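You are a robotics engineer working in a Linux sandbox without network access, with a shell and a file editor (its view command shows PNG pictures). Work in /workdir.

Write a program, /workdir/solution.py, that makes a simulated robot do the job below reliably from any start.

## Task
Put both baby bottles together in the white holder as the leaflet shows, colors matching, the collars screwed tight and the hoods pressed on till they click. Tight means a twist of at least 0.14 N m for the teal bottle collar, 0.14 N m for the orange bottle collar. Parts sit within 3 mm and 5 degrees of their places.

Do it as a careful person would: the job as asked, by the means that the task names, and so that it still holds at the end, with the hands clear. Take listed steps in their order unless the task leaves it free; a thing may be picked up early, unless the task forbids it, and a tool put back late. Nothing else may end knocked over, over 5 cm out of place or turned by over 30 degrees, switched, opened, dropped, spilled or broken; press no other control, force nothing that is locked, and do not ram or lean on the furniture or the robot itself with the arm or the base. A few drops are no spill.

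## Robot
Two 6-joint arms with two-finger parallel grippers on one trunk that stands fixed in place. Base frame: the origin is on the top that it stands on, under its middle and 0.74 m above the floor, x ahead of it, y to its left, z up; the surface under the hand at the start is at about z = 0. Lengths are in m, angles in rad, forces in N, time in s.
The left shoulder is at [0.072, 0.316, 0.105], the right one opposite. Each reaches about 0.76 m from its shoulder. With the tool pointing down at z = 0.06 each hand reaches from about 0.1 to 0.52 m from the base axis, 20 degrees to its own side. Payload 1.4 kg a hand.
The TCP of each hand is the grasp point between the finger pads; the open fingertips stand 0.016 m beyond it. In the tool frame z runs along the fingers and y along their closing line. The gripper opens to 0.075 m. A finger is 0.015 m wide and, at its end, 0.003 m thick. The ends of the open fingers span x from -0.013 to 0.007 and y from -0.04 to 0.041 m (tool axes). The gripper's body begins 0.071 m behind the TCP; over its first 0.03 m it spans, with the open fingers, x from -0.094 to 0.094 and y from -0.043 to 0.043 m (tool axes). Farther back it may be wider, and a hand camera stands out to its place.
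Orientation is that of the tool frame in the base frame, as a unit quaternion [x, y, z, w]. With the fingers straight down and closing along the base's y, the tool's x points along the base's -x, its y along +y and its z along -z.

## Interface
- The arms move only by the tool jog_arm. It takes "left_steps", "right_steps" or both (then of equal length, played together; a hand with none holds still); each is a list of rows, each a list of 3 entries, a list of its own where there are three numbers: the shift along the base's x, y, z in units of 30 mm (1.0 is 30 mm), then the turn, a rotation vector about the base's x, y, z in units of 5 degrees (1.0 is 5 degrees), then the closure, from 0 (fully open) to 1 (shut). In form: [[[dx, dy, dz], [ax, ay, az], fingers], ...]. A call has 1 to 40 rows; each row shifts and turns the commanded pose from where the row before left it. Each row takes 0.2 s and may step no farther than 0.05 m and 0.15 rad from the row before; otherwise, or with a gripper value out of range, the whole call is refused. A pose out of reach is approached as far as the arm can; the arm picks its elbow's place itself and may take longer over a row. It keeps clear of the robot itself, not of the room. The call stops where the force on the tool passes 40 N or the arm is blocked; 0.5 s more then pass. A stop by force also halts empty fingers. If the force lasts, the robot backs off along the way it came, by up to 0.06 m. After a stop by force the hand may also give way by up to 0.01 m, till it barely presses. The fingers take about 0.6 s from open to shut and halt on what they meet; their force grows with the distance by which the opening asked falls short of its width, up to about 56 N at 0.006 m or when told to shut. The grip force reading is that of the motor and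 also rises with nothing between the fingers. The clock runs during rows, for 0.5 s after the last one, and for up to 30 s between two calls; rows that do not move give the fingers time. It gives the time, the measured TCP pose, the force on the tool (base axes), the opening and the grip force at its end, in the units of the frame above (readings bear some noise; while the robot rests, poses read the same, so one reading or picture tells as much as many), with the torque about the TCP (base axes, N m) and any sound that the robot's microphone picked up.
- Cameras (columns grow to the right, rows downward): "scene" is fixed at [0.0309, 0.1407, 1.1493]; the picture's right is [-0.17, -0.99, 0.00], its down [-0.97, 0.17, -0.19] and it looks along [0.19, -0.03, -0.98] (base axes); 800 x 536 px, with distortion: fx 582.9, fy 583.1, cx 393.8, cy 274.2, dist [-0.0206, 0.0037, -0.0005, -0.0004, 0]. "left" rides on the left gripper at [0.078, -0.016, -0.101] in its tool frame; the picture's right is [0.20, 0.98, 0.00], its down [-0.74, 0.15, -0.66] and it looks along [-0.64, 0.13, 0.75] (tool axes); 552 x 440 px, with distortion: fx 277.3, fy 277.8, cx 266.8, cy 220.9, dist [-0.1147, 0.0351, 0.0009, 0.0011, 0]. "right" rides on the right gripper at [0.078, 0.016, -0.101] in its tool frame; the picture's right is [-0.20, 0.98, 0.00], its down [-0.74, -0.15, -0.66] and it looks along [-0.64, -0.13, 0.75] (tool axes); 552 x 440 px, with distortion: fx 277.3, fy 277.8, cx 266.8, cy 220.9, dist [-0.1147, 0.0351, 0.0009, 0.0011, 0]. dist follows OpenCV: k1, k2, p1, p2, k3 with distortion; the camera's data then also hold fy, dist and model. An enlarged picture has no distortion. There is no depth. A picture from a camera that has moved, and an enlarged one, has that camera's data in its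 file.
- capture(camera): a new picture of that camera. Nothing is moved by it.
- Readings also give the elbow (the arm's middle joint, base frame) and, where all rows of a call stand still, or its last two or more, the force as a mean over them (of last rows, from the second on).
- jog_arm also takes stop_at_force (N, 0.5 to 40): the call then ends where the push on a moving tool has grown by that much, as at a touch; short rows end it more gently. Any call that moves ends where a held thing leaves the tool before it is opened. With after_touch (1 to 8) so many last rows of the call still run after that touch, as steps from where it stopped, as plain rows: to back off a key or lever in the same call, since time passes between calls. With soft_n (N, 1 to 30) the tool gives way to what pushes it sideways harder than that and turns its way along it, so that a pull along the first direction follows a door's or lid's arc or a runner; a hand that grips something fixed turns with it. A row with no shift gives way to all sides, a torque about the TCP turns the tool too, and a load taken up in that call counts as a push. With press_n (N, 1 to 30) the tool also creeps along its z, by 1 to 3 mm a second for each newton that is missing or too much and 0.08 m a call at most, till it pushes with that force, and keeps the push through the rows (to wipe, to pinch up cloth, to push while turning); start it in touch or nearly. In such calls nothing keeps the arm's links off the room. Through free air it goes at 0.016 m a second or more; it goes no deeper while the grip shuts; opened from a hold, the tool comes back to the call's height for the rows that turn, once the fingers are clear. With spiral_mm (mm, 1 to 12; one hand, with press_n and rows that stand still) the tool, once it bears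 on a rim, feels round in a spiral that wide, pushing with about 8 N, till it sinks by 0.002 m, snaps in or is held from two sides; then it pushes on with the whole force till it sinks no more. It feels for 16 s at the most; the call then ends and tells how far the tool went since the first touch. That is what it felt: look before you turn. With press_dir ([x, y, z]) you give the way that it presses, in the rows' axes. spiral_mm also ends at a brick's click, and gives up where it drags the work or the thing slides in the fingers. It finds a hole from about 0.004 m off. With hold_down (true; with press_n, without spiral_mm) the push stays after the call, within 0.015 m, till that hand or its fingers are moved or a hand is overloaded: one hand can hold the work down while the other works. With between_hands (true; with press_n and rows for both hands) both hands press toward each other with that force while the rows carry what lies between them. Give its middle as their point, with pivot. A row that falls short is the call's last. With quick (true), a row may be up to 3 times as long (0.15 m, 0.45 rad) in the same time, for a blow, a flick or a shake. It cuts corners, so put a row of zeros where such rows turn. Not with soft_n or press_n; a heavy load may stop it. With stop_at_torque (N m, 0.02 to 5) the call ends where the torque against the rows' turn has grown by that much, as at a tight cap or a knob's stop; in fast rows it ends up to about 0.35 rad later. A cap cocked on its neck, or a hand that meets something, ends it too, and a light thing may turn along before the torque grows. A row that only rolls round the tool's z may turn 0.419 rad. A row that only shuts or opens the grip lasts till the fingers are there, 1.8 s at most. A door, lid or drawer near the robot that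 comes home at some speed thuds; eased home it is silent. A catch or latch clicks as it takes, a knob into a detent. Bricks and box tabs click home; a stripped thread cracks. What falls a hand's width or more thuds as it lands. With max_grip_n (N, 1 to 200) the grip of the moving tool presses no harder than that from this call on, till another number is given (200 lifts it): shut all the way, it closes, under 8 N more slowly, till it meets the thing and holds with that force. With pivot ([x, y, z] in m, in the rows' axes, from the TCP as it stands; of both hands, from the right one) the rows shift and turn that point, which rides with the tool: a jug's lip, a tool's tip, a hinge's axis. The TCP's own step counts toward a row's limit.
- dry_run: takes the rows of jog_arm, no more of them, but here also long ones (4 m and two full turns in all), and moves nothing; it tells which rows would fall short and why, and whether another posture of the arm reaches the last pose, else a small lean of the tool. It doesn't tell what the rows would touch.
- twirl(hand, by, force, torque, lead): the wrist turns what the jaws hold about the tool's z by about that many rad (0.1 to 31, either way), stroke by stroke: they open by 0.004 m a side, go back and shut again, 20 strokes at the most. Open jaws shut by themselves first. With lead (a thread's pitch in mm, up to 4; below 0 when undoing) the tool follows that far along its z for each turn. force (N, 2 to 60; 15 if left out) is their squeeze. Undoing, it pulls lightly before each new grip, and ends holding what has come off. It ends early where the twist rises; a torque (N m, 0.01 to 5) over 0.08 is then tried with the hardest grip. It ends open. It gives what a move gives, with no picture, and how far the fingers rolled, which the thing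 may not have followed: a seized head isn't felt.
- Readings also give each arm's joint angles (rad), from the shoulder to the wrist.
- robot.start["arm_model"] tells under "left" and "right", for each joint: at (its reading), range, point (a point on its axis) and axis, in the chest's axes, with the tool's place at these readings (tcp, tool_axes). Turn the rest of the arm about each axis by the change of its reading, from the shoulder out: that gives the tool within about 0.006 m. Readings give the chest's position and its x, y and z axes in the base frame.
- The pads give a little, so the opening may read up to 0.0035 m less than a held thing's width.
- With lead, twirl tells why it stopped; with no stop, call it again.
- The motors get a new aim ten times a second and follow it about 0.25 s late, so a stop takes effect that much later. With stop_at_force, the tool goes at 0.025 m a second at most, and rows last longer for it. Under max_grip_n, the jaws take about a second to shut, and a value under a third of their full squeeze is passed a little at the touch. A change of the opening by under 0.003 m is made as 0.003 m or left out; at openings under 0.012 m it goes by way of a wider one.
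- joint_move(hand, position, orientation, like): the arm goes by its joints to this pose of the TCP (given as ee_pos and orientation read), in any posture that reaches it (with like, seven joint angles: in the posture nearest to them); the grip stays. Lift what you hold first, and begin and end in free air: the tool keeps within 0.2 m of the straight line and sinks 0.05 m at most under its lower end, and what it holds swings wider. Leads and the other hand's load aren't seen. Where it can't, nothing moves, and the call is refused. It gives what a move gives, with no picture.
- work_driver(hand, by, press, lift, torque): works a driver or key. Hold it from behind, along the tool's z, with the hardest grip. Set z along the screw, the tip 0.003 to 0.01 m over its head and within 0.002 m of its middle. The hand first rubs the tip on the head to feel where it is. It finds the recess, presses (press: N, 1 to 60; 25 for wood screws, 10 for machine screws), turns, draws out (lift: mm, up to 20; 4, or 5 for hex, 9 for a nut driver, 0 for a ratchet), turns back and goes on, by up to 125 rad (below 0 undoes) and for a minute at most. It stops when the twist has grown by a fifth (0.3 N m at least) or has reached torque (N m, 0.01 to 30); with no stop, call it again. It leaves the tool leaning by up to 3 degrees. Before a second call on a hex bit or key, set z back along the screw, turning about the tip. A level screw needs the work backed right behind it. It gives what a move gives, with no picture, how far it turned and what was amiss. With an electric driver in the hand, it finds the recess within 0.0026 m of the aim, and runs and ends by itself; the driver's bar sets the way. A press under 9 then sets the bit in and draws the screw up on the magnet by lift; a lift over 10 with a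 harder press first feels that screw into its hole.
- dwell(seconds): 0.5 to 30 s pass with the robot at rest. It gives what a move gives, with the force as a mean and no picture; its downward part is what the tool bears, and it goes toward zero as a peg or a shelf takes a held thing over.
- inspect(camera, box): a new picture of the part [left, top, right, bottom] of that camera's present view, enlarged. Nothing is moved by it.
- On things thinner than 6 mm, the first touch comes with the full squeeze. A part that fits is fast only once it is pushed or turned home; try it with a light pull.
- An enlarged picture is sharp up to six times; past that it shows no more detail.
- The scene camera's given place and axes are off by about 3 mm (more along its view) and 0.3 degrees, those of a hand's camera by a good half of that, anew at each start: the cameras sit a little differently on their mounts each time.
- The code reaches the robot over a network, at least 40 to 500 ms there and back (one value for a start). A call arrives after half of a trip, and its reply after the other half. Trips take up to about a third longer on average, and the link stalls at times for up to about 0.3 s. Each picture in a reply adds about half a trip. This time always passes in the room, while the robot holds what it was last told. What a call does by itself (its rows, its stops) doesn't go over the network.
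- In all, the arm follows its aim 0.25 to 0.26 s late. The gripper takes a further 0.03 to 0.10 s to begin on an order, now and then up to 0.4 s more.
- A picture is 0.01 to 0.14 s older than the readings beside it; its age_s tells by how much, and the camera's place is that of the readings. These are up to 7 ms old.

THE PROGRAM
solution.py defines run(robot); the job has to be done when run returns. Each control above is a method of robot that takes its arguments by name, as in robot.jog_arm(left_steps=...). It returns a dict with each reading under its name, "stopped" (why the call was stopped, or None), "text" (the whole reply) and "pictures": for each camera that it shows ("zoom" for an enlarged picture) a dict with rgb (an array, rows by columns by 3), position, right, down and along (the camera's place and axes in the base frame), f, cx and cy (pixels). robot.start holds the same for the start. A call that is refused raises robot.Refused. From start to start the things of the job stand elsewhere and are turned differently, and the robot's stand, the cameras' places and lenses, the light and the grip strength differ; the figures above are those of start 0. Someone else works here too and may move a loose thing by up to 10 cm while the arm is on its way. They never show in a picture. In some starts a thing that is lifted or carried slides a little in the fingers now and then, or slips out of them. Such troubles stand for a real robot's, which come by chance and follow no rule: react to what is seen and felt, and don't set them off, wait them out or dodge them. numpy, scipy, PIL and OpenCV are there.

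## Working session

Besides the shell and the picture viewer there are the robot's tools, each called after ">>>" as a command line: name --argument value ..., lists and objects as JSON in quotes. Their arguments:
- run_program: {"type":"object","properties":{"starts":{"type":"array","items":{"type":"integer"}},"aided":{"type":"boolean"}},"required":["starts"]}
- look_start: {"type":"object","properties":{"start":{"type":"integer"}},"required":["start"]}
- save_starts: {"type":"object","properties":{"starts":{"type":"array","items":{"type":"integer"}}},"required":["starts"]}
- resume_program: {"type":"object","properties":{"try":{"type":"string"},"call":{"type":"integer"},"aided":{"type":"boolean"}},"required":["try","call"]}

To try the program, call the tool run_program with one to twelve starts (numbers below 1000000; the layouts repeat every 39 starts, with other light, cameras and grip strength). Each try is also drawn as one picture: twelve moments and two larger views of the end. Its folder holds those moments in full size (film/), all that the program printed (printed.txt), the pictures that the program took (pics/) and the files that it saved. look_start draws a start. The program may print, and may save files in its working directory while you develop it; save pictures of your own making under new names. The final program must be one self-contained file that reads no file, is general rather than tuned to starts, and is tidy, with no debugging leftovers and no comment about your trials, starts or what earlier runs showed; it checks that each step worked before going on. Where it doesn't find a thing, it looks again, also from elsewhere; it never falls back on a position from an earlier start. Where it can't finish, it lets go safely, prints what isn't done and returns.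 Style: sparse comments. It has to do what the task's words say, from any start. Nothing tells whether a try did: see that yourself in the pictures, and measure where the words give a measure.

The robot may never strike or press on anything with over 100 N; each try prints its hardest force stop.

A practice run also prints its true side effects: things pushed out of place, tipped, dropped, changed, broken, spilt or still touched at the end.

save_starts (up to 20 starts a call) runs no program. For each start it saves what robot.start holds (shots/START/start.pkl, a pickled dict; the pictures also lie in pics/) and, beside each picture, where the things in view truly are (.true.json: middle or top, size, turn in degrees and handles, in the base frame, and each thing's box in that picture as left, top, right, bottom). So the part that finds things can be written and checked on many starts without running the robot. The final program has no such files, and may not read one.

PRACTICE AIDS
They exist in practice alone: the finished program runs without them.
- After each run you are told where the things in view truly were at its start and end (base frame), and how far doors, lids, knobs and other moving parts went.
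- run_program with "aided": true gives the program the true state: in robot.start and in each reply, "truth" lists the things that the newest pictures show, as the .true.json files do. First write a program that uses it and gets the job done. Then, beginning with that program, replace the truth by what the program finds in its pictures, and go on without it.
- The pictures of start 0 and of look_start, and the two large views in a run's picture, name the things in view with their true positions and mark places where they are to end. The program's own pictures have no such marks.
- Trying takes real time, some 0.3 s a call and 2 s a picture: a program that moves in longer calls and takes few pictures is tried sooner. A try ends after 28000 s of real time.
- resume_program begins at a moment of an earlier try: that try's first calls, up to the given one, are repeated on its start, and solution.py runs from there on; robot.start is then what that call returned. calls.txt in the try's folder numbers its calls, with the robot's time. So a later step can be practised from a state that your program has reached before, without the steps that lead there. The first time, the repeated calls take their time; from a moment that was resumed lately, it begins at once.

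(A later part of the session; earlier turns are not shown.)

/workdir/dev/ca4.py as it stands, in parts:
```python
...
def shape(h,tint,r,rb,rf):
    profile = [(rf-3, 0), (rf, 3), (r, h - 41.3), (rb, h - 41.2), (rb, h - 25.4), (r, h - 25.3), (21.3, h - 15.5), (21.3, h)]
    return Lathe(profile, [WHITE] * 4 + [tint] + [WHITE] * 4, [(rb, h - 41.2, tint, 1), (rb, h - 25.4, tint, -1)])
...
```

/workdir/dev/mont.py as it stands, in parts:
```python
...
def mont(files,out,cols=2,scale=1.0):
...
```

View /tmp/m1.png

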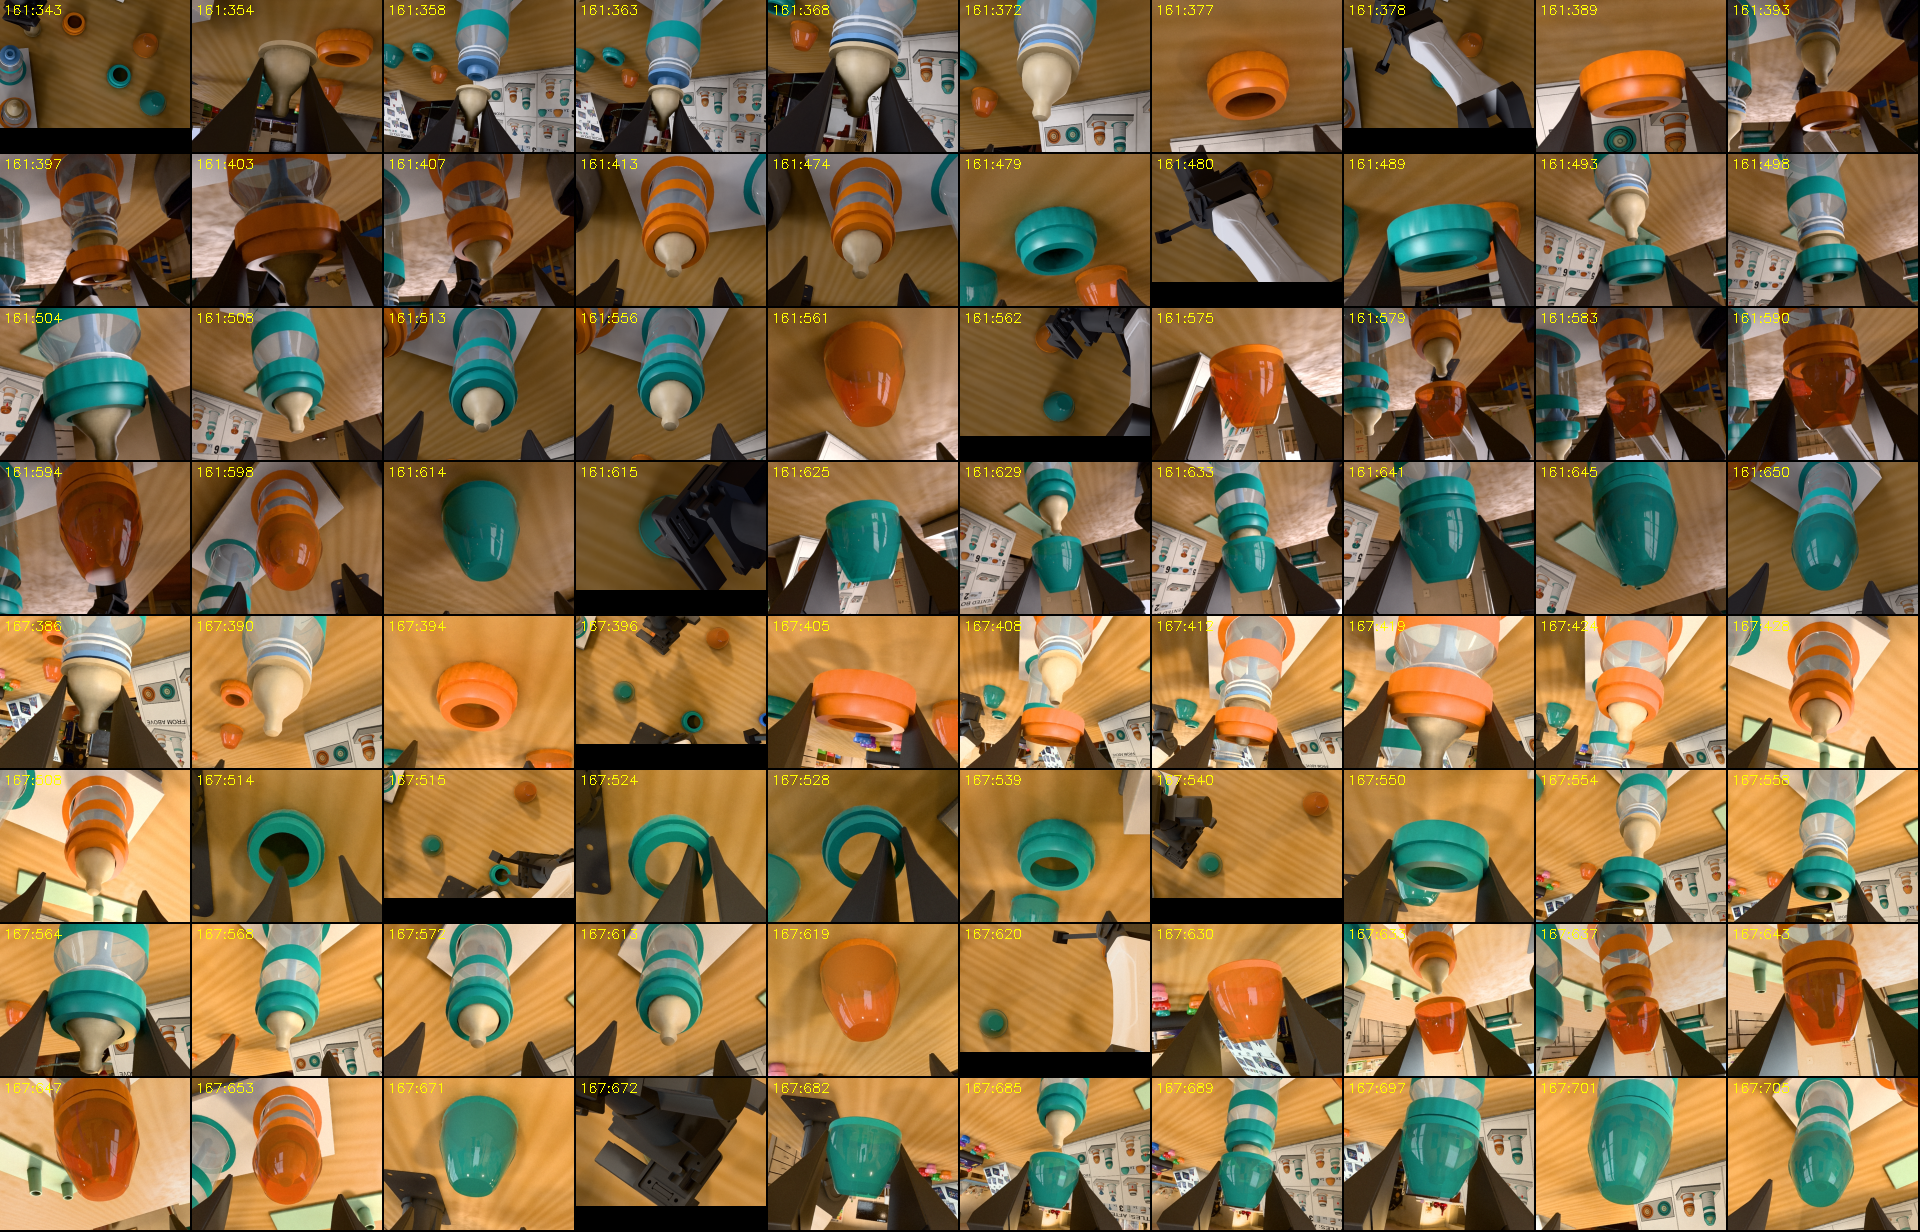

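View /tmp/m2.png

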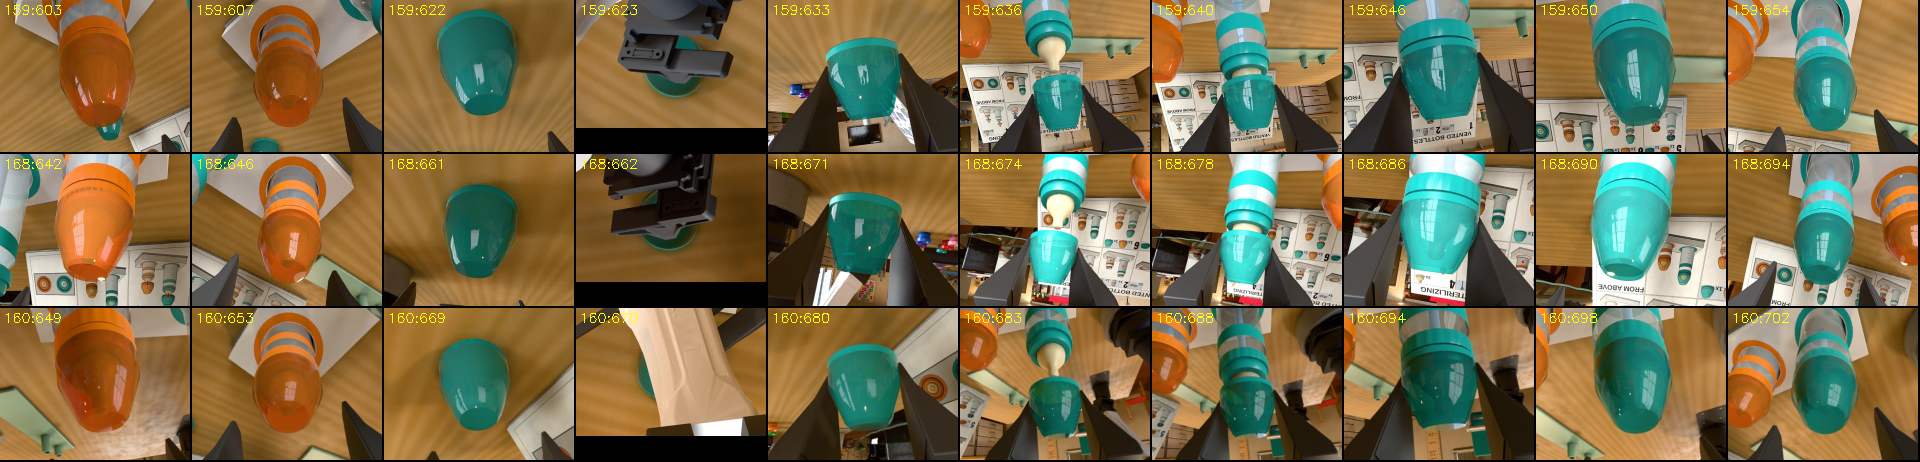

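```bash
cd /workdir && ls runs/047_start160/pics/*.png | xargs -n1 basename | sort -n | tr '\n' ' ' | cut -c1-3500; ./pv 047_start160 10 190 0 330 && cp /tmp/m.png /tmp/m1.png; ./pv 047_start160 10 190 331 720 && cp /tmp/m.png /tmp/m2.png; head -5 runs/047_start160/calls.txt | cut -c1-200
```

```text
000_left.png 000_right.png 000_scene.png 013_zoom.png 014_zoom.png 015_zoom.png 016_zoom.png 017_scene.png 025_zoom.png 029_zoom.png 033_zoom.png 037_zoom.png 041_zoom.png 045_zoom.png 049_zoom.png 055_zoom.png 060_zoom.png 064_zoom.png 068_zoom.png 072_zoom.png 076_zoom.png 081_zoom.png 088_zoom.png 089_zoom.png 090_zoom.png 091_zoom.png 092_scene.png 097_zoom.png 098_zoom.png 099_zoom.png 100_zoom.png 101_scene.png 107_zoom.png 108_zoom.png 109_zoom.png 110_zoom.png 112_scene.png 119_zoom.png 120_zoom.png 129_zoom.png 133_zoom.png 134_zoom.png 138_zoom.png 139_zoom.png 146_zoom.png 151_zoom.png 156_zoom.png 157_zoom.png 167_zoom.png 172_zoom.png 173_zoom.png 177_zoom.png 178_zoom.png 185_zoom.png 190_zoom.png 194_zoom.png 195_zoom.png 204_zoom.png 207_zoom.png 208_left.png 209_zoom.png 213_zoom.png 222_zoom.png 226_zoom.png 232_zoom.png 233_zoom.png 242_zoom.png 246_zoom.png 256_zoom.png 257_zoom.png 267_zoom.png 270_zoom.png 271_right.png 272_zoom.png 277_zoom.png 292_zoom.png 293_zoom.png 297_zoom.png 300_zoom.png 301_zoom.png 311_zoom.png 315_zoom.png 316_right.png 318_zoom.png 322_zoom.png 328_zoom.png 332_zoom.png 338_zoom.png 339_zoom.png 350_zoom.png 353_zoom.png 358_zoom.png 363_zoom.png 367_zoom.png 371_zoom.png 372_zoom.png 382_zoom.png 385_zoom.png 389_zoom.png 394_zoom.png 398_zoom.png 404_zoom.png 405_zoom.png 413_zoom.png 416_zoom.png 420_zoom.png 427_zoom.png 431_zoom.png 435_zoom.png 504_zoom.png 509_zoom.png 510_zoom.png 519_zoom.png 522_zoom.png 526_zoom.png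 533_zoom.png 538_zoom.png 542_zoom.png 583_zoom.png 587_zoom.png 592_zoom.png 593_zoom.png 598_zoom.png 599_zoom.png 600_zoom.png 601_zoom.png 602_scene.png 607_zoom.png 608_zoom.png 609_zoom.png 610_zoom.png 611_scene.png 618_zoom.png 619_zoom.png 631_zoom.png 634_zoom.png 638_zoom.png 644_zoom.png 649_zoom.png 653_zoom.png 669_zoom.png 670_zoom.png 680_zoom.png 683_zoom.png 688_zoom.png 694_zoom.png 698_zoom.png 702_zoom.png 
1 0.9 s jog_arm
2 1.9 s jog_arm
3 5.6 s jog_arm
4 9.2 s jog_arm
5 13.5 s jog_arm
```

View /tmp/m1.png

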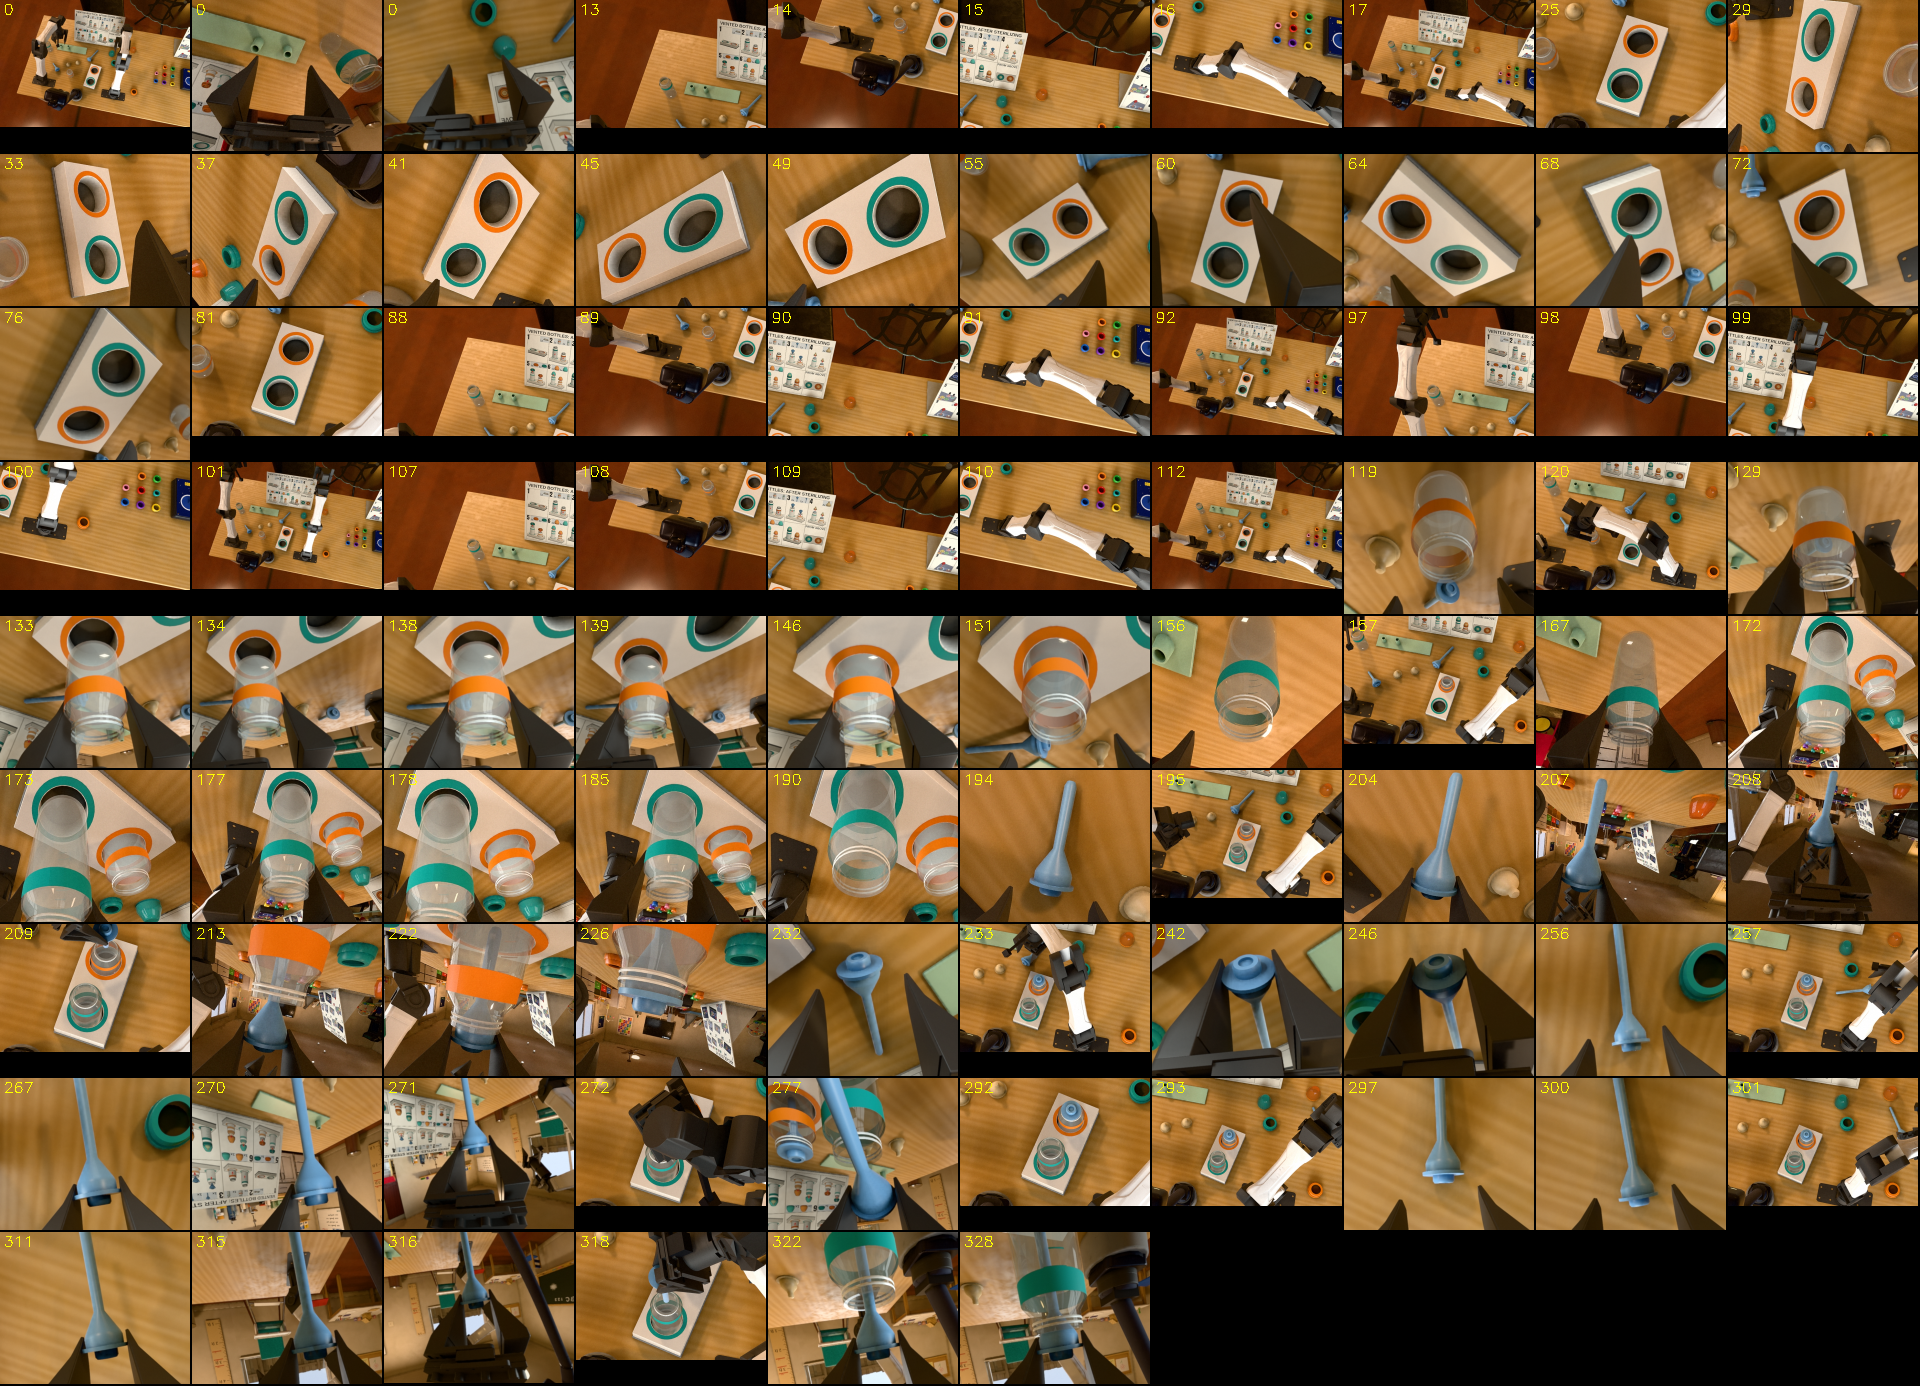

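View /tmp/m2.png

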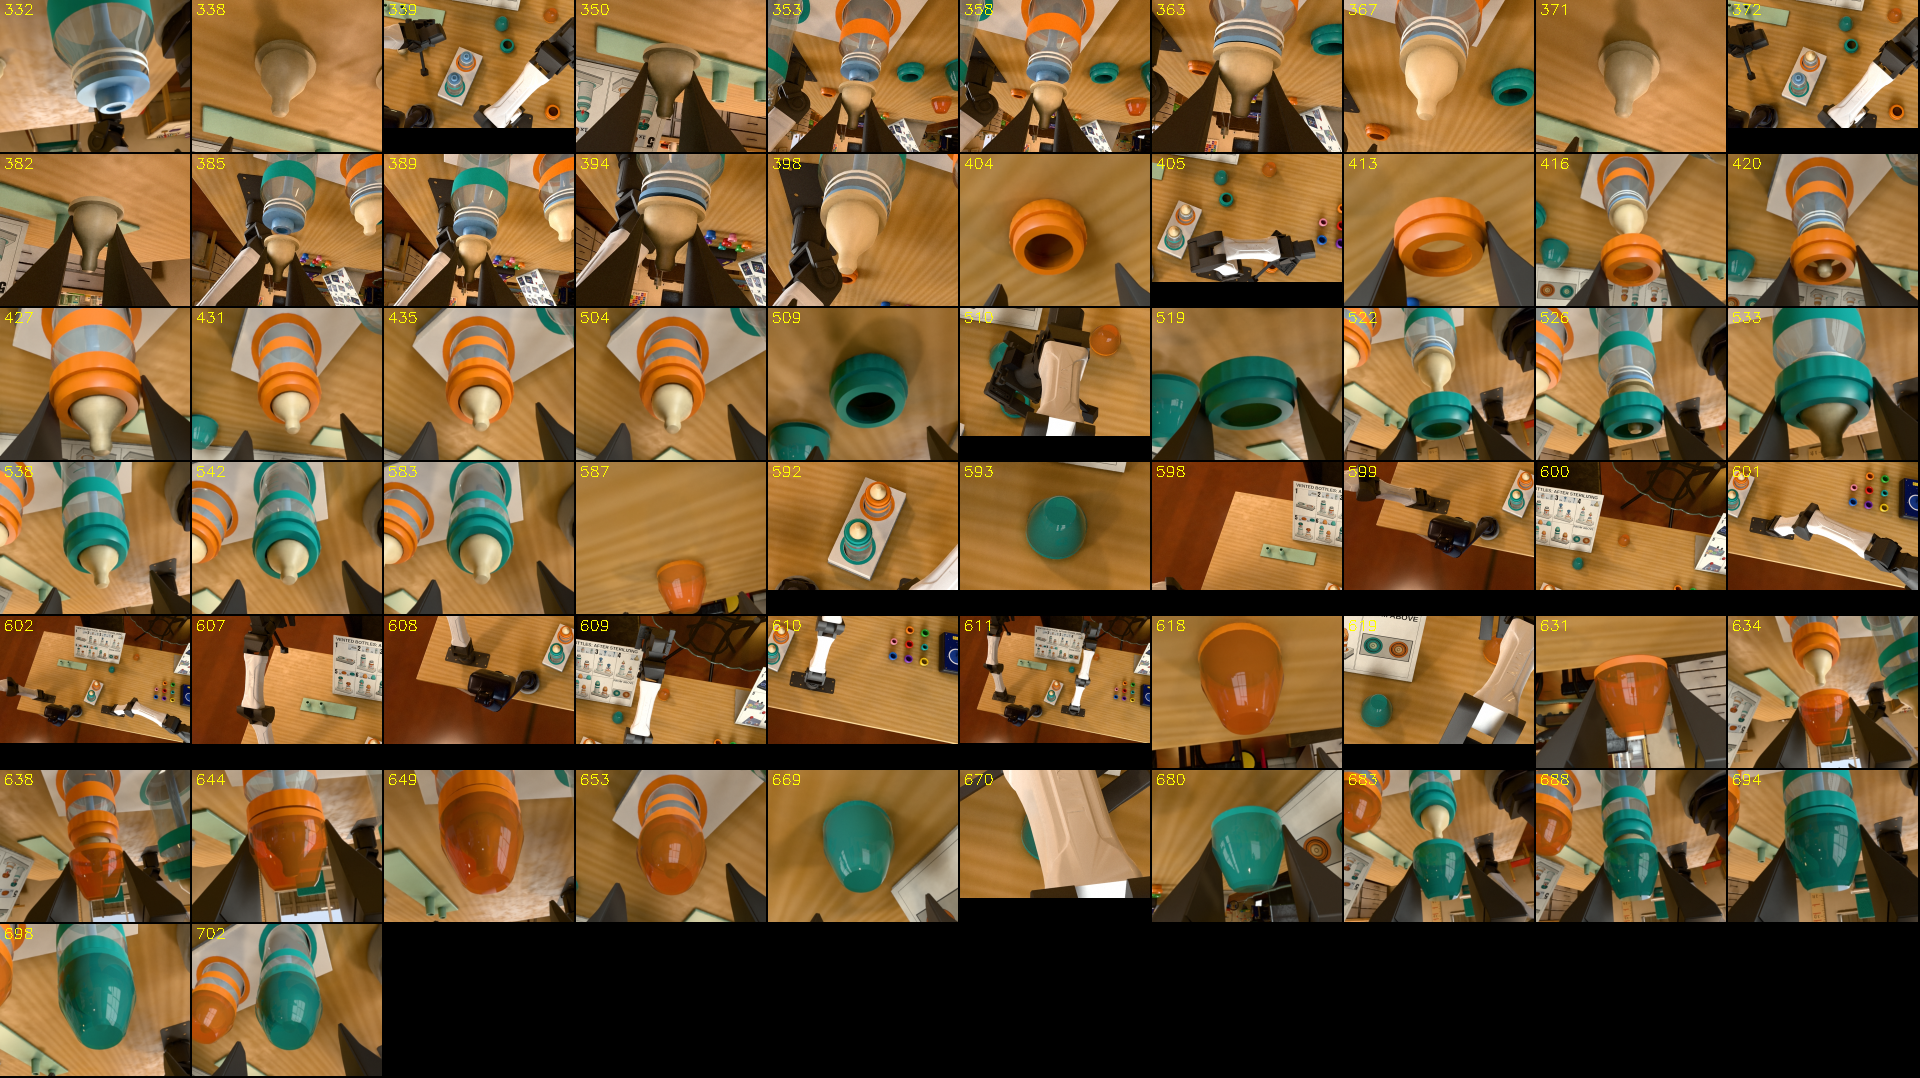

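```bash
cd /workdir && python - <<'E'
import sys,glob,cv2
sys.path.insert(0,'dev'); from mont import mont
ims=[]
for n in ['209_zoom','257_zoom','267_zoom','270_zoom','271_right','272_zoom','277_zoom','292_zoom']:
    im=cv2.imread(f'runs/047_start160/pics/{n}.png'); k=470/max(im.shape[:2]); im=cv2.resize(im,None,fx=k,fy=k,interpolation=cv2.INTER_AREA)
    cv2.putText(im,n,(3,18),0,.7,(0,255,255),2); ims.append(im)
mont(ims,'/tmp/m1.png',4)
E
sed -n 258,296p runs/047_start160/calls.txt | tr '\n' ';'; echo; grep -n "def \|^class " src/job.py
```

```text
258 498.0 s jog_arm;259 499.4 s dwell;260 499.8 s inspect;261 501.9 s jog_arm;262 503.3 s dwell;263 503.6 s inspect;264 504.2 s inspect;265 505.6 s jog_arm;266 507.5 s jog_arm;267 508.5 s jog_arm;268 509.6 s jog_arm;269 510.6 s jog_arm;270 513.0 s jog_arm;271 515.0 s jog_arm;272 516.5 s dwell;273 516.8 s inspect;274 525.9 s jog_arm;275 530.2 s jog_arm;276 531.6 s dwell;277 532.0 s inspect;278 532.6 s capture;279 533.1 s inspect;280 534.3 s jog_arm;281 537.0 s jog_arm;282 538.4 s dwell;283 538.7 s inspect;284 540.1 s jog_arm;285 541.1 s jog_arm;286 542.1 s jog_arm;287 543.1 s jog_arm;288 544.6 s dwell;289 544.9 s inspect;290 546.4 s jog_arm;291 548.2 s jog_arm;292 549.6 s dwell;293 549.9 s inspect;294 556.6 s jog_arm;295 557.8 s jog_arm;296 561.9 s jog_arm;
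3:class Hands(Planner):
6:    def spot(self, arm, part):
14:    def take(self, arm, part, lean):
43:    def attach(self, arm, part):
51:    def watch(self, arm, part, view=None):
61:    def bring(self, arm, part, seat):
72:    def let_go(self, arm, part):
80:    def set_down(self, arm, part, T):
88:    def set_aside(self, arm, part):
104:class Job(Hands):
110:    def seat(self, part, stack):
115:    def see_stack(self, view, stack):
119:    def line_up(self, arm, part, stack):
135:    def agrees(self, part, T, within, degrees):
139:    def place(self, arm, part, stack):
157:    def sits(self, arm, part, stack):
177:    def mount(self, step):
203:    def straddle(self, arm, stack, grip):
218:    def clamp(self, arm, part, force):
222:    def stroke(self, arm, part, poses, push):
238:    def sunk(self, arm, stack, part):
247:    def screw(self, stack):
276:    def press(self, stack):
300:    def advance(self):
314:    def free_hands(self):
323:    def undone(self):
330:    def retire(self):
338:    def work(self):
356:def run(robot):
```

View /tmp/m1.png

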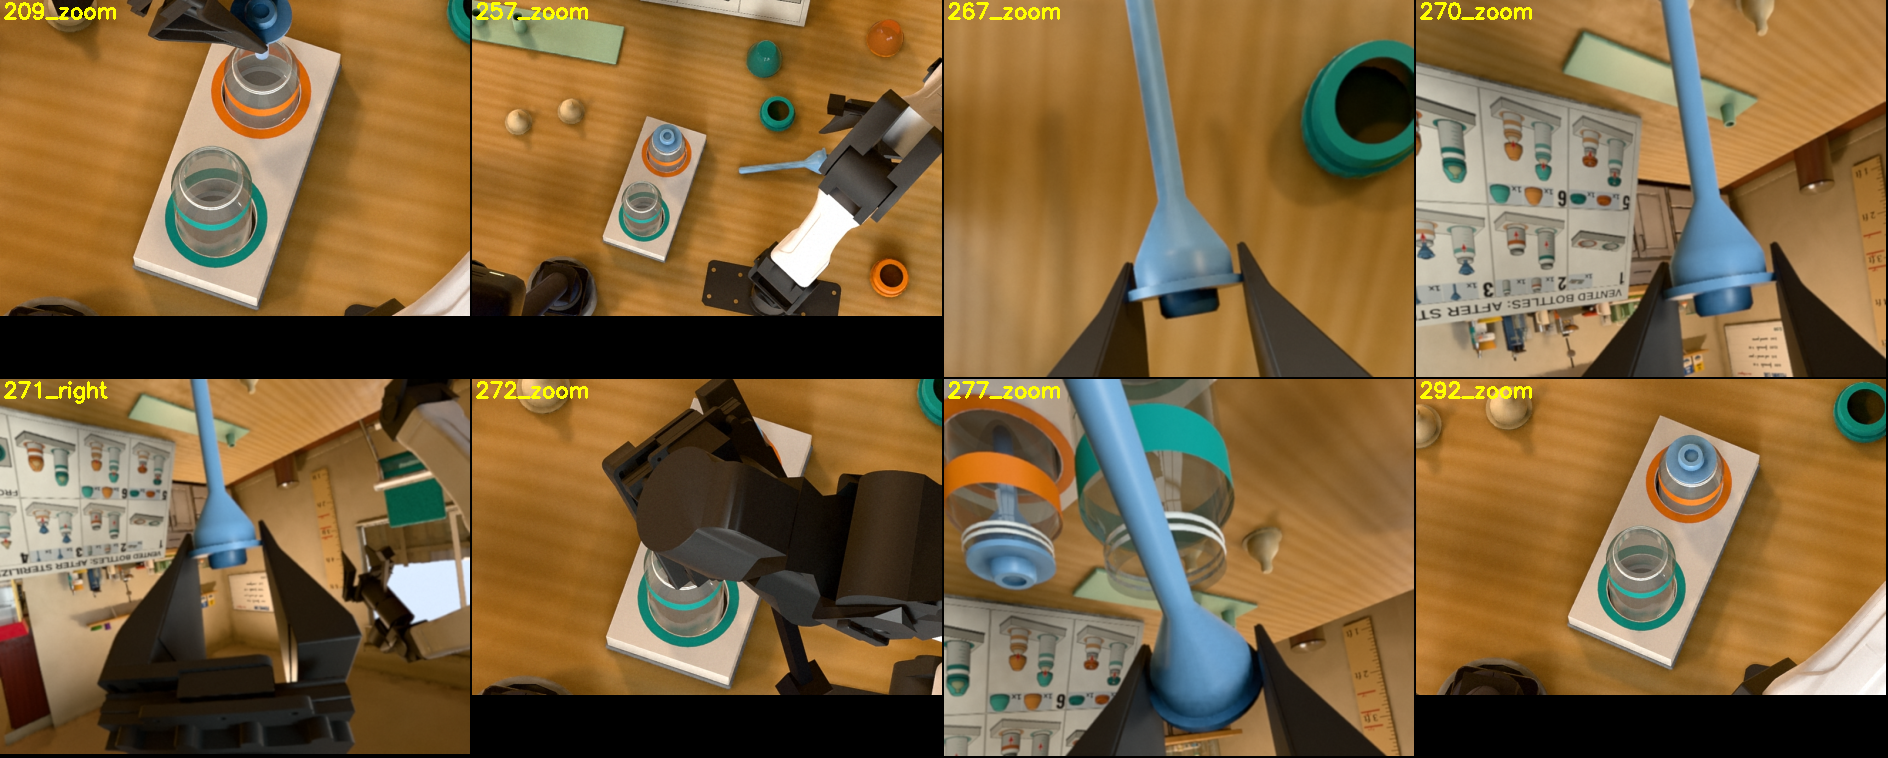

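```bash
cd /workdir && cat src/job.py
```

```text
class Hands(Planner):
    """Takes parts, keeps track of them in the fingers and sets them down."""

    def spot(self, arm, part):
        """Find a loose part where it was thought to be."""
        wide = loose(part.T, 7, 5, 8, 7)
        if self.see(self.close_up(arm.side, [part], 0.025), part, wide):
            return
        part.refute()
        raise Trouble(f'the {part.name} is not where it was')

    def take(self, arm, part, lean):
        self.park(self.partner(arm))
        self.fingers(arm, part.span)
        for attempt in range(3):
            score, tools = self.ways_to_take(arm, part, lean)
            if score.max() < 0:
                raise Trouble(f'no way to grip the {part.name}')
            near = np.array([gap(T, self.tool(arm))[1] for T in tools]) * min(attempt, 1)
            tool, rise = tools[np.argmax(np.where(score > 0, score - near, -9))], part.headroom(part.T)
            arm.aim, (far, turned) = tool, gap(lifted(tool, rise), self.tool(arm))
            if attempt and far < 0.015 and turned < 0.2:
                break
            self.travel(arm, arm.solve(lifted(tool, rise))[0], floor=carry(part.T, part.outline())[:, 2].max())
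            self.spot(arm, part)
        if not self.check_table():
            raise Trouble('a part has been moved')
        self.line(arm, lifted(tool, rise))
        self.line(arm, lifted(tool, 0.016))
        if not self.lower(arm, tool):
            raise Trouble(f'the fingers do not get round the {part.name}')
        self.settle(arm, tool, 0.001)
        self.fingers(arm, 0, part.hold.squeeze)
        if not -0.006 - 1.3 * part.hold.give < arm.opening - part.width < 0.005:
            part.cov = loose(part.T, 6, 2, 10, 3)
            raise Trouble(f'missed the {part.name}')
        self.attach(arm, part)
        self.line(arm, lifted(self.tool(arm), rise))
        self.watch(arm, part)

    def attach(self, arm, part):
        """The fingers centre the part and square its axis to the closing line."""
        part.hand, part.T, part.cov = arm, inv(self.tool(arm)) @ part.T, part.spread(4, 4, 4, 12, 8)
        if not part.hold.aside:
            middle, z = carry(part.T, part.level * UP) * [1, 0, 1], unit(part.T[:3, 2] * [1, 0, 1])
            part.T = pose(np.stack([np.cross([0, 1, 0], z), [0, 1, 0], z], 1), middle - part.level * z)
            part.cov = part.spread(1.2, 0.5, 1.2, 0.7, 1.5)

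    def watch(self, arm, part, view=None):
        """Make sure of the held part, which may have slid in the fingers."""
        if arm.opening < 0.005:
            self.dropped(part)
        view = view or self.close_up(arm.side, [part], 0.02)
        part.cov = part.cov + part.spread(0.4, 0.1, 0.4, 0.2, 0.7)
        roll = 1.5 + 800 * part.hold.give
        if not any(self.see(view, part, part.spread(mm, 0.7, mm, roll, 2 * mm), least) for mm, least in ((4, 0.6), (10, 0.35))):
            raise Trouble(f'the {part.name} does not show in the fingers')

    def bring(self, arm, part, seat):
        """Carry the held part to hang above the seat; gives its axes there."""
        self.park(self.partner(arm))
        score, poses = self.ways_to_put(arm, part, seat, inv(part.T))
        if score.max() < 0:
            raise Trouble(f'no way to set the {part.name} down')
        T = poses[np.argmax(score)]
        arm.aim = T @ inv(part.T)
        self.travel(arm, arm.solve(lifted(arm.aim, seat.rise))[0], speed=0.7)
        return T[:3, :3]

    def let_go(self, arm, part):
        if arm.opening < 0.005:
            self.dropped(part)
        part.rest(self.where(part))
        part.cov = loose(part.T, 3, 1.5, 4, 2)
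        self.fingers(arm, part.span)
        self.line(arm, lifted(self.tool(arm), part.headroom(part.T)))

    def set_down(self, arm, part, T):
        """Leave the held part on the table at T."""
        axes = self.bring(arm, part, Seat(T, 0.03))
        self.watch(arm, part)
        self.line(arm, pose(axes, T[:3, 3] + 0.018 * UP) @ inv(part.T))
        self.lower(arm, pose(axes, T[:3, 3] + 0.001 * UP) @ inv(part.T))
        self.let_go(arm, part)

    def set_aside(self, arm, part):
        """Leave the held part at a free spot nearby, standing if that can be done."""
        options, here = [], self.where(part)[:3, 3]
        for k, R in enumerate(part.rests() + [self.where(part)[:3, :3]]):
            for T in self.free_spots(part, R)[:40]:
                score = self.ways_to_put(arm, part, Seat(T, 0.03), inv(part.T))[0].max()
                if score > 0:
                    options.append((score - 2 * k - np.linalg.norm(T[:3, 3] - here), T))
        if not options:
            raise Trouble(f'no room for the {part.name}')
        T = max(options, key=lambda o: o[0])[1]
        axes = self.bring(arm, part, Seat(T, 0.03))
        self.lower(arm, pose(axes, T[:3, 3] + 0.001 * UP) @ inv(part.T))
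        self.let_go(arm, part)


class Job(Hands):
    # Heights above its place at which a part is first lined up, looked at again and let go.
    APPROACH = {'bottle': (0.045, 0.034, 0.001), 'vent': (None, 0.035, 0.011), 'teat': (0.025, 0.014, 0.001),
                'collar': (0.06, 0.022, 0.0), 'hood': (0.055, 0.02, 0.0)}
    TIGHT, PATIENCE = 0.2, 20

    def seat(self, part, stack):
        if not stack.members:
            stack.T = self.cal.holder() @ standing([stack.x, 0, stack.FLOOR])
        return Seat(stack.above(stack.height(part)), self.APPROACH[part.kind][0] or part.shape.height + 0.005, stack.members)

    def see_stack(self, view, stack):
        stack.steady()
        return self.see(view, stack, loose(stack.T, 4, 1, 0, 1), 0.33)

    def line_up(self, arm, part, stack):
        """Look at the held part and at its place."""
        view = self.close_up(arm.side, [part] + [stack] * bool(stack.members), 0.02)
        self.watch(arm, part, view)
        there = self.see_stack(view, stack) if stack.members else None
        for camera in (arm.side, 'scene'):
            if there is None:
                self.cal.loosen(1)
                there = self.look_at_holder(camera)
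        if there is False:
            self.astray = True
            raise Trouble(f'the place of the {part.name} is not where it was')
        if part.kind == 'collar' and self.see(view, stack.top(), stack.top().spread(3, 3, 3, 5, 5), 0.4) is False:
            stack.take_off()
            raise Trouble(f'the teat is gone from the {stack.colour} bottle')

    def agrees(self, part, T, within, degrees):
        miss = carry(self.where(part), part.level * UP) - carry(T, part.level * UP)
        return np.hypot(*miss[:2]) < within and abs(miss[2]) < 0.7 * within and self.where(part)[2, 2] > np.cos(np.radians(degrees))

    def place(self, arm, part, stack):
        _, near, drop = self.APPROACH[part.kind]
        axes = self.bring(arm, part, self.seat(part, stack))
        tool = lambda z, x=0, y=0: pose(axes, self.seat(part, stack).T[:3, 3] + axes @ [x, y, z]) @ inv(part.T)
        self.line_up(arm, part, stack)
        self.line(arm, tool(self.seat(part, stack).rise - 0.004))
        for aside in 0.002 * np.array([[0, 0], [1, 0], [-1, 0], [0, 1], [0, -1]]):
            self.line(arm, tool(near))
            self.line_up(arm, part, stack)
            self.settle(arm, tool(near - 0.003, *aside), 0.001)
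            if self.lower(arm, tool(drop, *aside)):
                self.see(self.close_up(arm.side, [part], 0.02), part, part.spread(4, 0.7, 4, 1.5, 12), 0.6)
                if self.agrees(part, lifted(self.seat(part, stack).T, drop), 0.005, 3 if part.kind == 'collar' else 6):
                    return self.let_go(arm, part)
            part.cov = part.cov + part.spread(1.5, 0.3, 1.5, 0.7, 4)
        self.line(arm, tool(self.seat(part, stack).rise))
        raise Trouble(f'the {part.name} does not go down')

    def sits(self, arm, part, stack):
        """Whether the part is seen to be in its place, from where the hand is or from elsewhere; a hood's click tells the rest."""
        limits = (0.02, 10) if part.kind == 'hood' else (0.0045, 4.5)
        for attempt in range(3):
            part.T, part.cov = self.seat(part, stack).T, part.spread(1.2, 1.2, 0.7, 1, 1)
            if attempt:
                Q, _ = self.viewpoints(arm, carry(part.T, part.outline()[-28:]), 0.16, 0.3, part)
                if len(Q):
                    self.travel(arm, self.rng.choice(Q))
            view = self.close_up(arm.side, [part, stack] if stack.members else [part], 0.02)
            if stack.members and self.see_stack(view, stack):
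                part.T = self.seat(part, stack).T
            if self.see(view, part, part.spread(4, 4, 5, 9, 9)):
                if self.agrees(part, self.seat(part, stack).T, *limits):
                    return True
                if attempt:
                    return False
        part.lose(part.T)
        return False

    def mount(self, step):
        """Put one part of this step in its place, the one that is easiest to get there."""
        options, self.heard = [], ''
        pairs = [(p, s) for s in self.stacks if len(s.members) == step for p in self.parts if p.name == s.parts[step].name and not p.seated]
        for part, stack in pairs:
            if part.T is None and self.sits(self.arm_for(self.cal.holder()[:3, 3]), part, stack):
                return stack.add(part)
        for part, stack in pairs:
            if part.T is not None and not any(plan.score > 0.9 for plan, _, _ in options):
                options.append((self.plan(part, self.seat(part, stack)), part, stack))
        if not options:
            self.forget()
            raise Trouble(f'a {self.stacks[0].parts[step].kind} is not to be found')
        plan, part, stack = max(options, key=lambda o: o[0].score)
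        if not (arm := plan.arm):
            part.refute()
            raise Trouble(f'no way to get the {part.name} to its place')
        part.use(plan.hold)
        self.take(arm, part, plan.lean)
        if plan.relay is not None:
            return self.set_down(arm, part, plan.relay)
        self.place(arm, part, stack)
        if not self.sits(arm, part, stack):
            raise Trouble(f'the {part.name} does not sit right')
        stack.add(part)

    def straddle(self, arm, stack, grip):
        """Bring the open fingers round the stack's top; grip gives their pose from the stack as last seen."""
        self.park(self.partner(arm))
        self.fingers(arm, 0.075)
        arm.aim = grip()
        hovers = lifted(arm.aim, 0.04) @ pose(rot(np.arange(0, 0.7, 0.1)[:, None] * [0, -1, 0]), np.zeros(3))
        Q, free = arm.solve(hovers)
        self.travel(arm, Q[np.argmax(np.minimum(free, 0.08))])
        if not self.see_stack(self.close_up(arm.side, [stack], 0.02), stack):
            self.astray = True
            raise Trouble(f'the {stack.colour} bottle does not show')
        self.line(arm, lifted(grip(), 0.003))
        self.settle(arm, grip(), 0.001)
        return hovers[np.argmax(np.minimum(free, 0.08))]

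    def clamp(self, arm, part, force):
        self.fingers(arm, 0, force)
        return abs(arm.opening - part.width) < 0.006

    def stroke(self, arm, part, poses, push):
        """Grip the part and turn it through the poses while pushing it down; gives the twist felt at the end."""
        self.settle(arm, poses[0], 0.0015)
        if not self.clamp(arm, part, min(2 * push + 8, 52)):
            raise Trouble(f'missed the {part.name}')
        Q = arm.solve(poses)[0]
        pressed = arm.leaning(Q, push)
        stopped = self.follow(arm, np.array([Q[0], pressed[0]]), 0.2) or self.follow(arm, pressed, 0.75)
        twist = self.now[arm.side + '_torque'][2]
        if not stopped:
            self.follow(arm, np.array([pressed[-1], Q[-1]]), 0.2)
        self.fingers(arm, 0.075)
        if stopped:
            raise Trouble(f'stopped while turning the {part.name} ({stopped})')
        return twist

    def sunk(self, arm, stack, part):
        """How far the part is seen to lie below the height at which it was set on the stack."""
        view = self.close_up(arm.side, [stack], 0.02)
        stack.members[part] = z = stack.height(part) - stack.TRAVEL / 2
        stack.steady()
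        part.cov = part.spread(2, 2, 3, 1, 1)
        if self.see(view, part, part.spread(4, 4, 5, 3, 3)):
            return stack.FLOOR + z + stack.TRAVEL / 2 - part.T[2, 3]

    def screw(self, stack):
        """Turn the collar stroke by stroke. Pressed onto the holder the bottle holds still, and it slips before the thread can strip."""
        collar = stack.top()
        frame = lambda turned: stack.above(stack.height(collar) - 0.006 - min(turned * stack.PITCH / (2 * np.pi), stack.TRAVEL))
        arm, lean, headings = self.sweep(stack, collar, frame(7))
        poses = lambda: np.array([frame(stack.turned + headings[0] - h) @ collar.grasp(h, lean) for h in headings])
        middle, twists, push = len(headings) // 2, [], 14
        hover = self.straddle(arm, stack, lambda: poses()[middle])
        self.glide(arm, poses()[middle::-1], 0.9)
        while True:
            twists.append(self.stroke(arm, collar, poses(), push))
            stack.turned += headings[0] - headings[-1]
            if stack.turned < 10 or stack.running is None:
                stack.running = min(np.median(twists), 0.15)
            tight = stack.turned > 11 and twists[-1] - stack.running > self.TIGHT
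            if tight or stack.turned > 36:
                break
            push = min(push + 4 * (stack.turned > 11.5), 30)
            self.glide(arm, poses()[::-1], 1.0)
        self.glide(arm, poses()[:middle - 1:-1], 0.9)
        self.line(arm, hover)
        sunk = self.sunk(arm, stack, collar)
        stack.members[collar] = stack.height(collar) - stack.TRAVEL
        stack.steady()
        if max(twists) - stack.running < 0.15 or sunk is not None and sunk < 0.002:
            stack.turned = 0.0
            raise Trouble(f'the {collar.name} does not screw down tight')
        stack.fast.add(collar)

    def press(self, stack):
        """Grip the hood and push it down harder and harder till it clicks."""
        hood = stack.top()
        arm, lean, heading = self.stiffest(stack, hood)
        hover = self.straddle(arm, stack, lambda: stack.above(stack.height(hood)) @ hood.grasp(heading, lean))
        if not self.clamp(arm, hood, 48):
            stack.take_off()
            raise Trouble(f'the {hood.name} is gone from its bottle')
        aim = q = self.joints(arm)
        for force in range(10, 60, 5):
            if 'snap' in self.heard or self.now[arm.side + '_force'][2] > 35:
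                break
            last, aim = aim, arm.leaning(q, force)
            if self.follow(arm, np.array([last, aim]), 0.2):
                aim = self.joints(arm)
                break
        self.follow(arm, np.array([aim, self.joints(arm)]), 0.2)
        self.fingers(arm, 0.075)
        self.line(arm, hover)
        if 'snap' not in self.heard:
            raise Trouble(f'the {hood.name} does not click')
        stack.members[hood] -= 0.0015
        stack.fast.add(hood)

    def advance(self):
        """Do the next thing that the leaflet shows; false when there is none."""
        for arm in self.arms.values():
            arm.aim = None
        for stack in self.stacks:
            for part in list(stack.members)[-1:]:
                if part.kind in ('collar', 'hood') and part not in stack.fast:
                    (self.screw if part.kind == 'collar' else self.press)(stack)
                    return True
        step = min(len(stack.members) for stack in self.stacks)
        if step < 5:
            self.mount(step)
        return step < 5

    def free_hands(self):
        for arm in self.arms.values():
            part = self.held(arm)
            if part and arm.opening > 0.005:
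                self.set_aside(arm, part)
            elif part:
                part.lose(self.where(part))
            self.fingers(arm, 0.075)

    def undone(self):
        out = []
        for stack in self.stacks:
            out += [f'the {part.name} is not on the {stack.colour} side' for part in stack.parts[len(stack.members):]]
            out += [f'the {part.name} is not fast' for part in stack.members if part.kind in ('collar', 'hood') and part not in stack.fast]
        return out

    def retire(self):
        for _ in range(3):
            try:
                self.free_hands()
                return self.park()
            except Exception as trouble:
                print('Trouble:', trouble)

    def work(self):
        for _ in range(self.PATIENCE):
            try:
                if self.astray:
                    self.check_holder()
                self.free_hands()
                self.survey()
                while self.advance():
                    pass
                break
            except Exception as trouble:
                print('Trouble:', trouble)
                for arm in self.arms.values():
                    arm.failed, arm.aim = arm.failed + [arm.aim] * (arm.aim is not None), None
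        self.retire()
        print('Not done: ' + '; '.join(self.undone()) if self.undone() else 'Both bottles are together.')


def run(robot):
    Job(robot).work()
```

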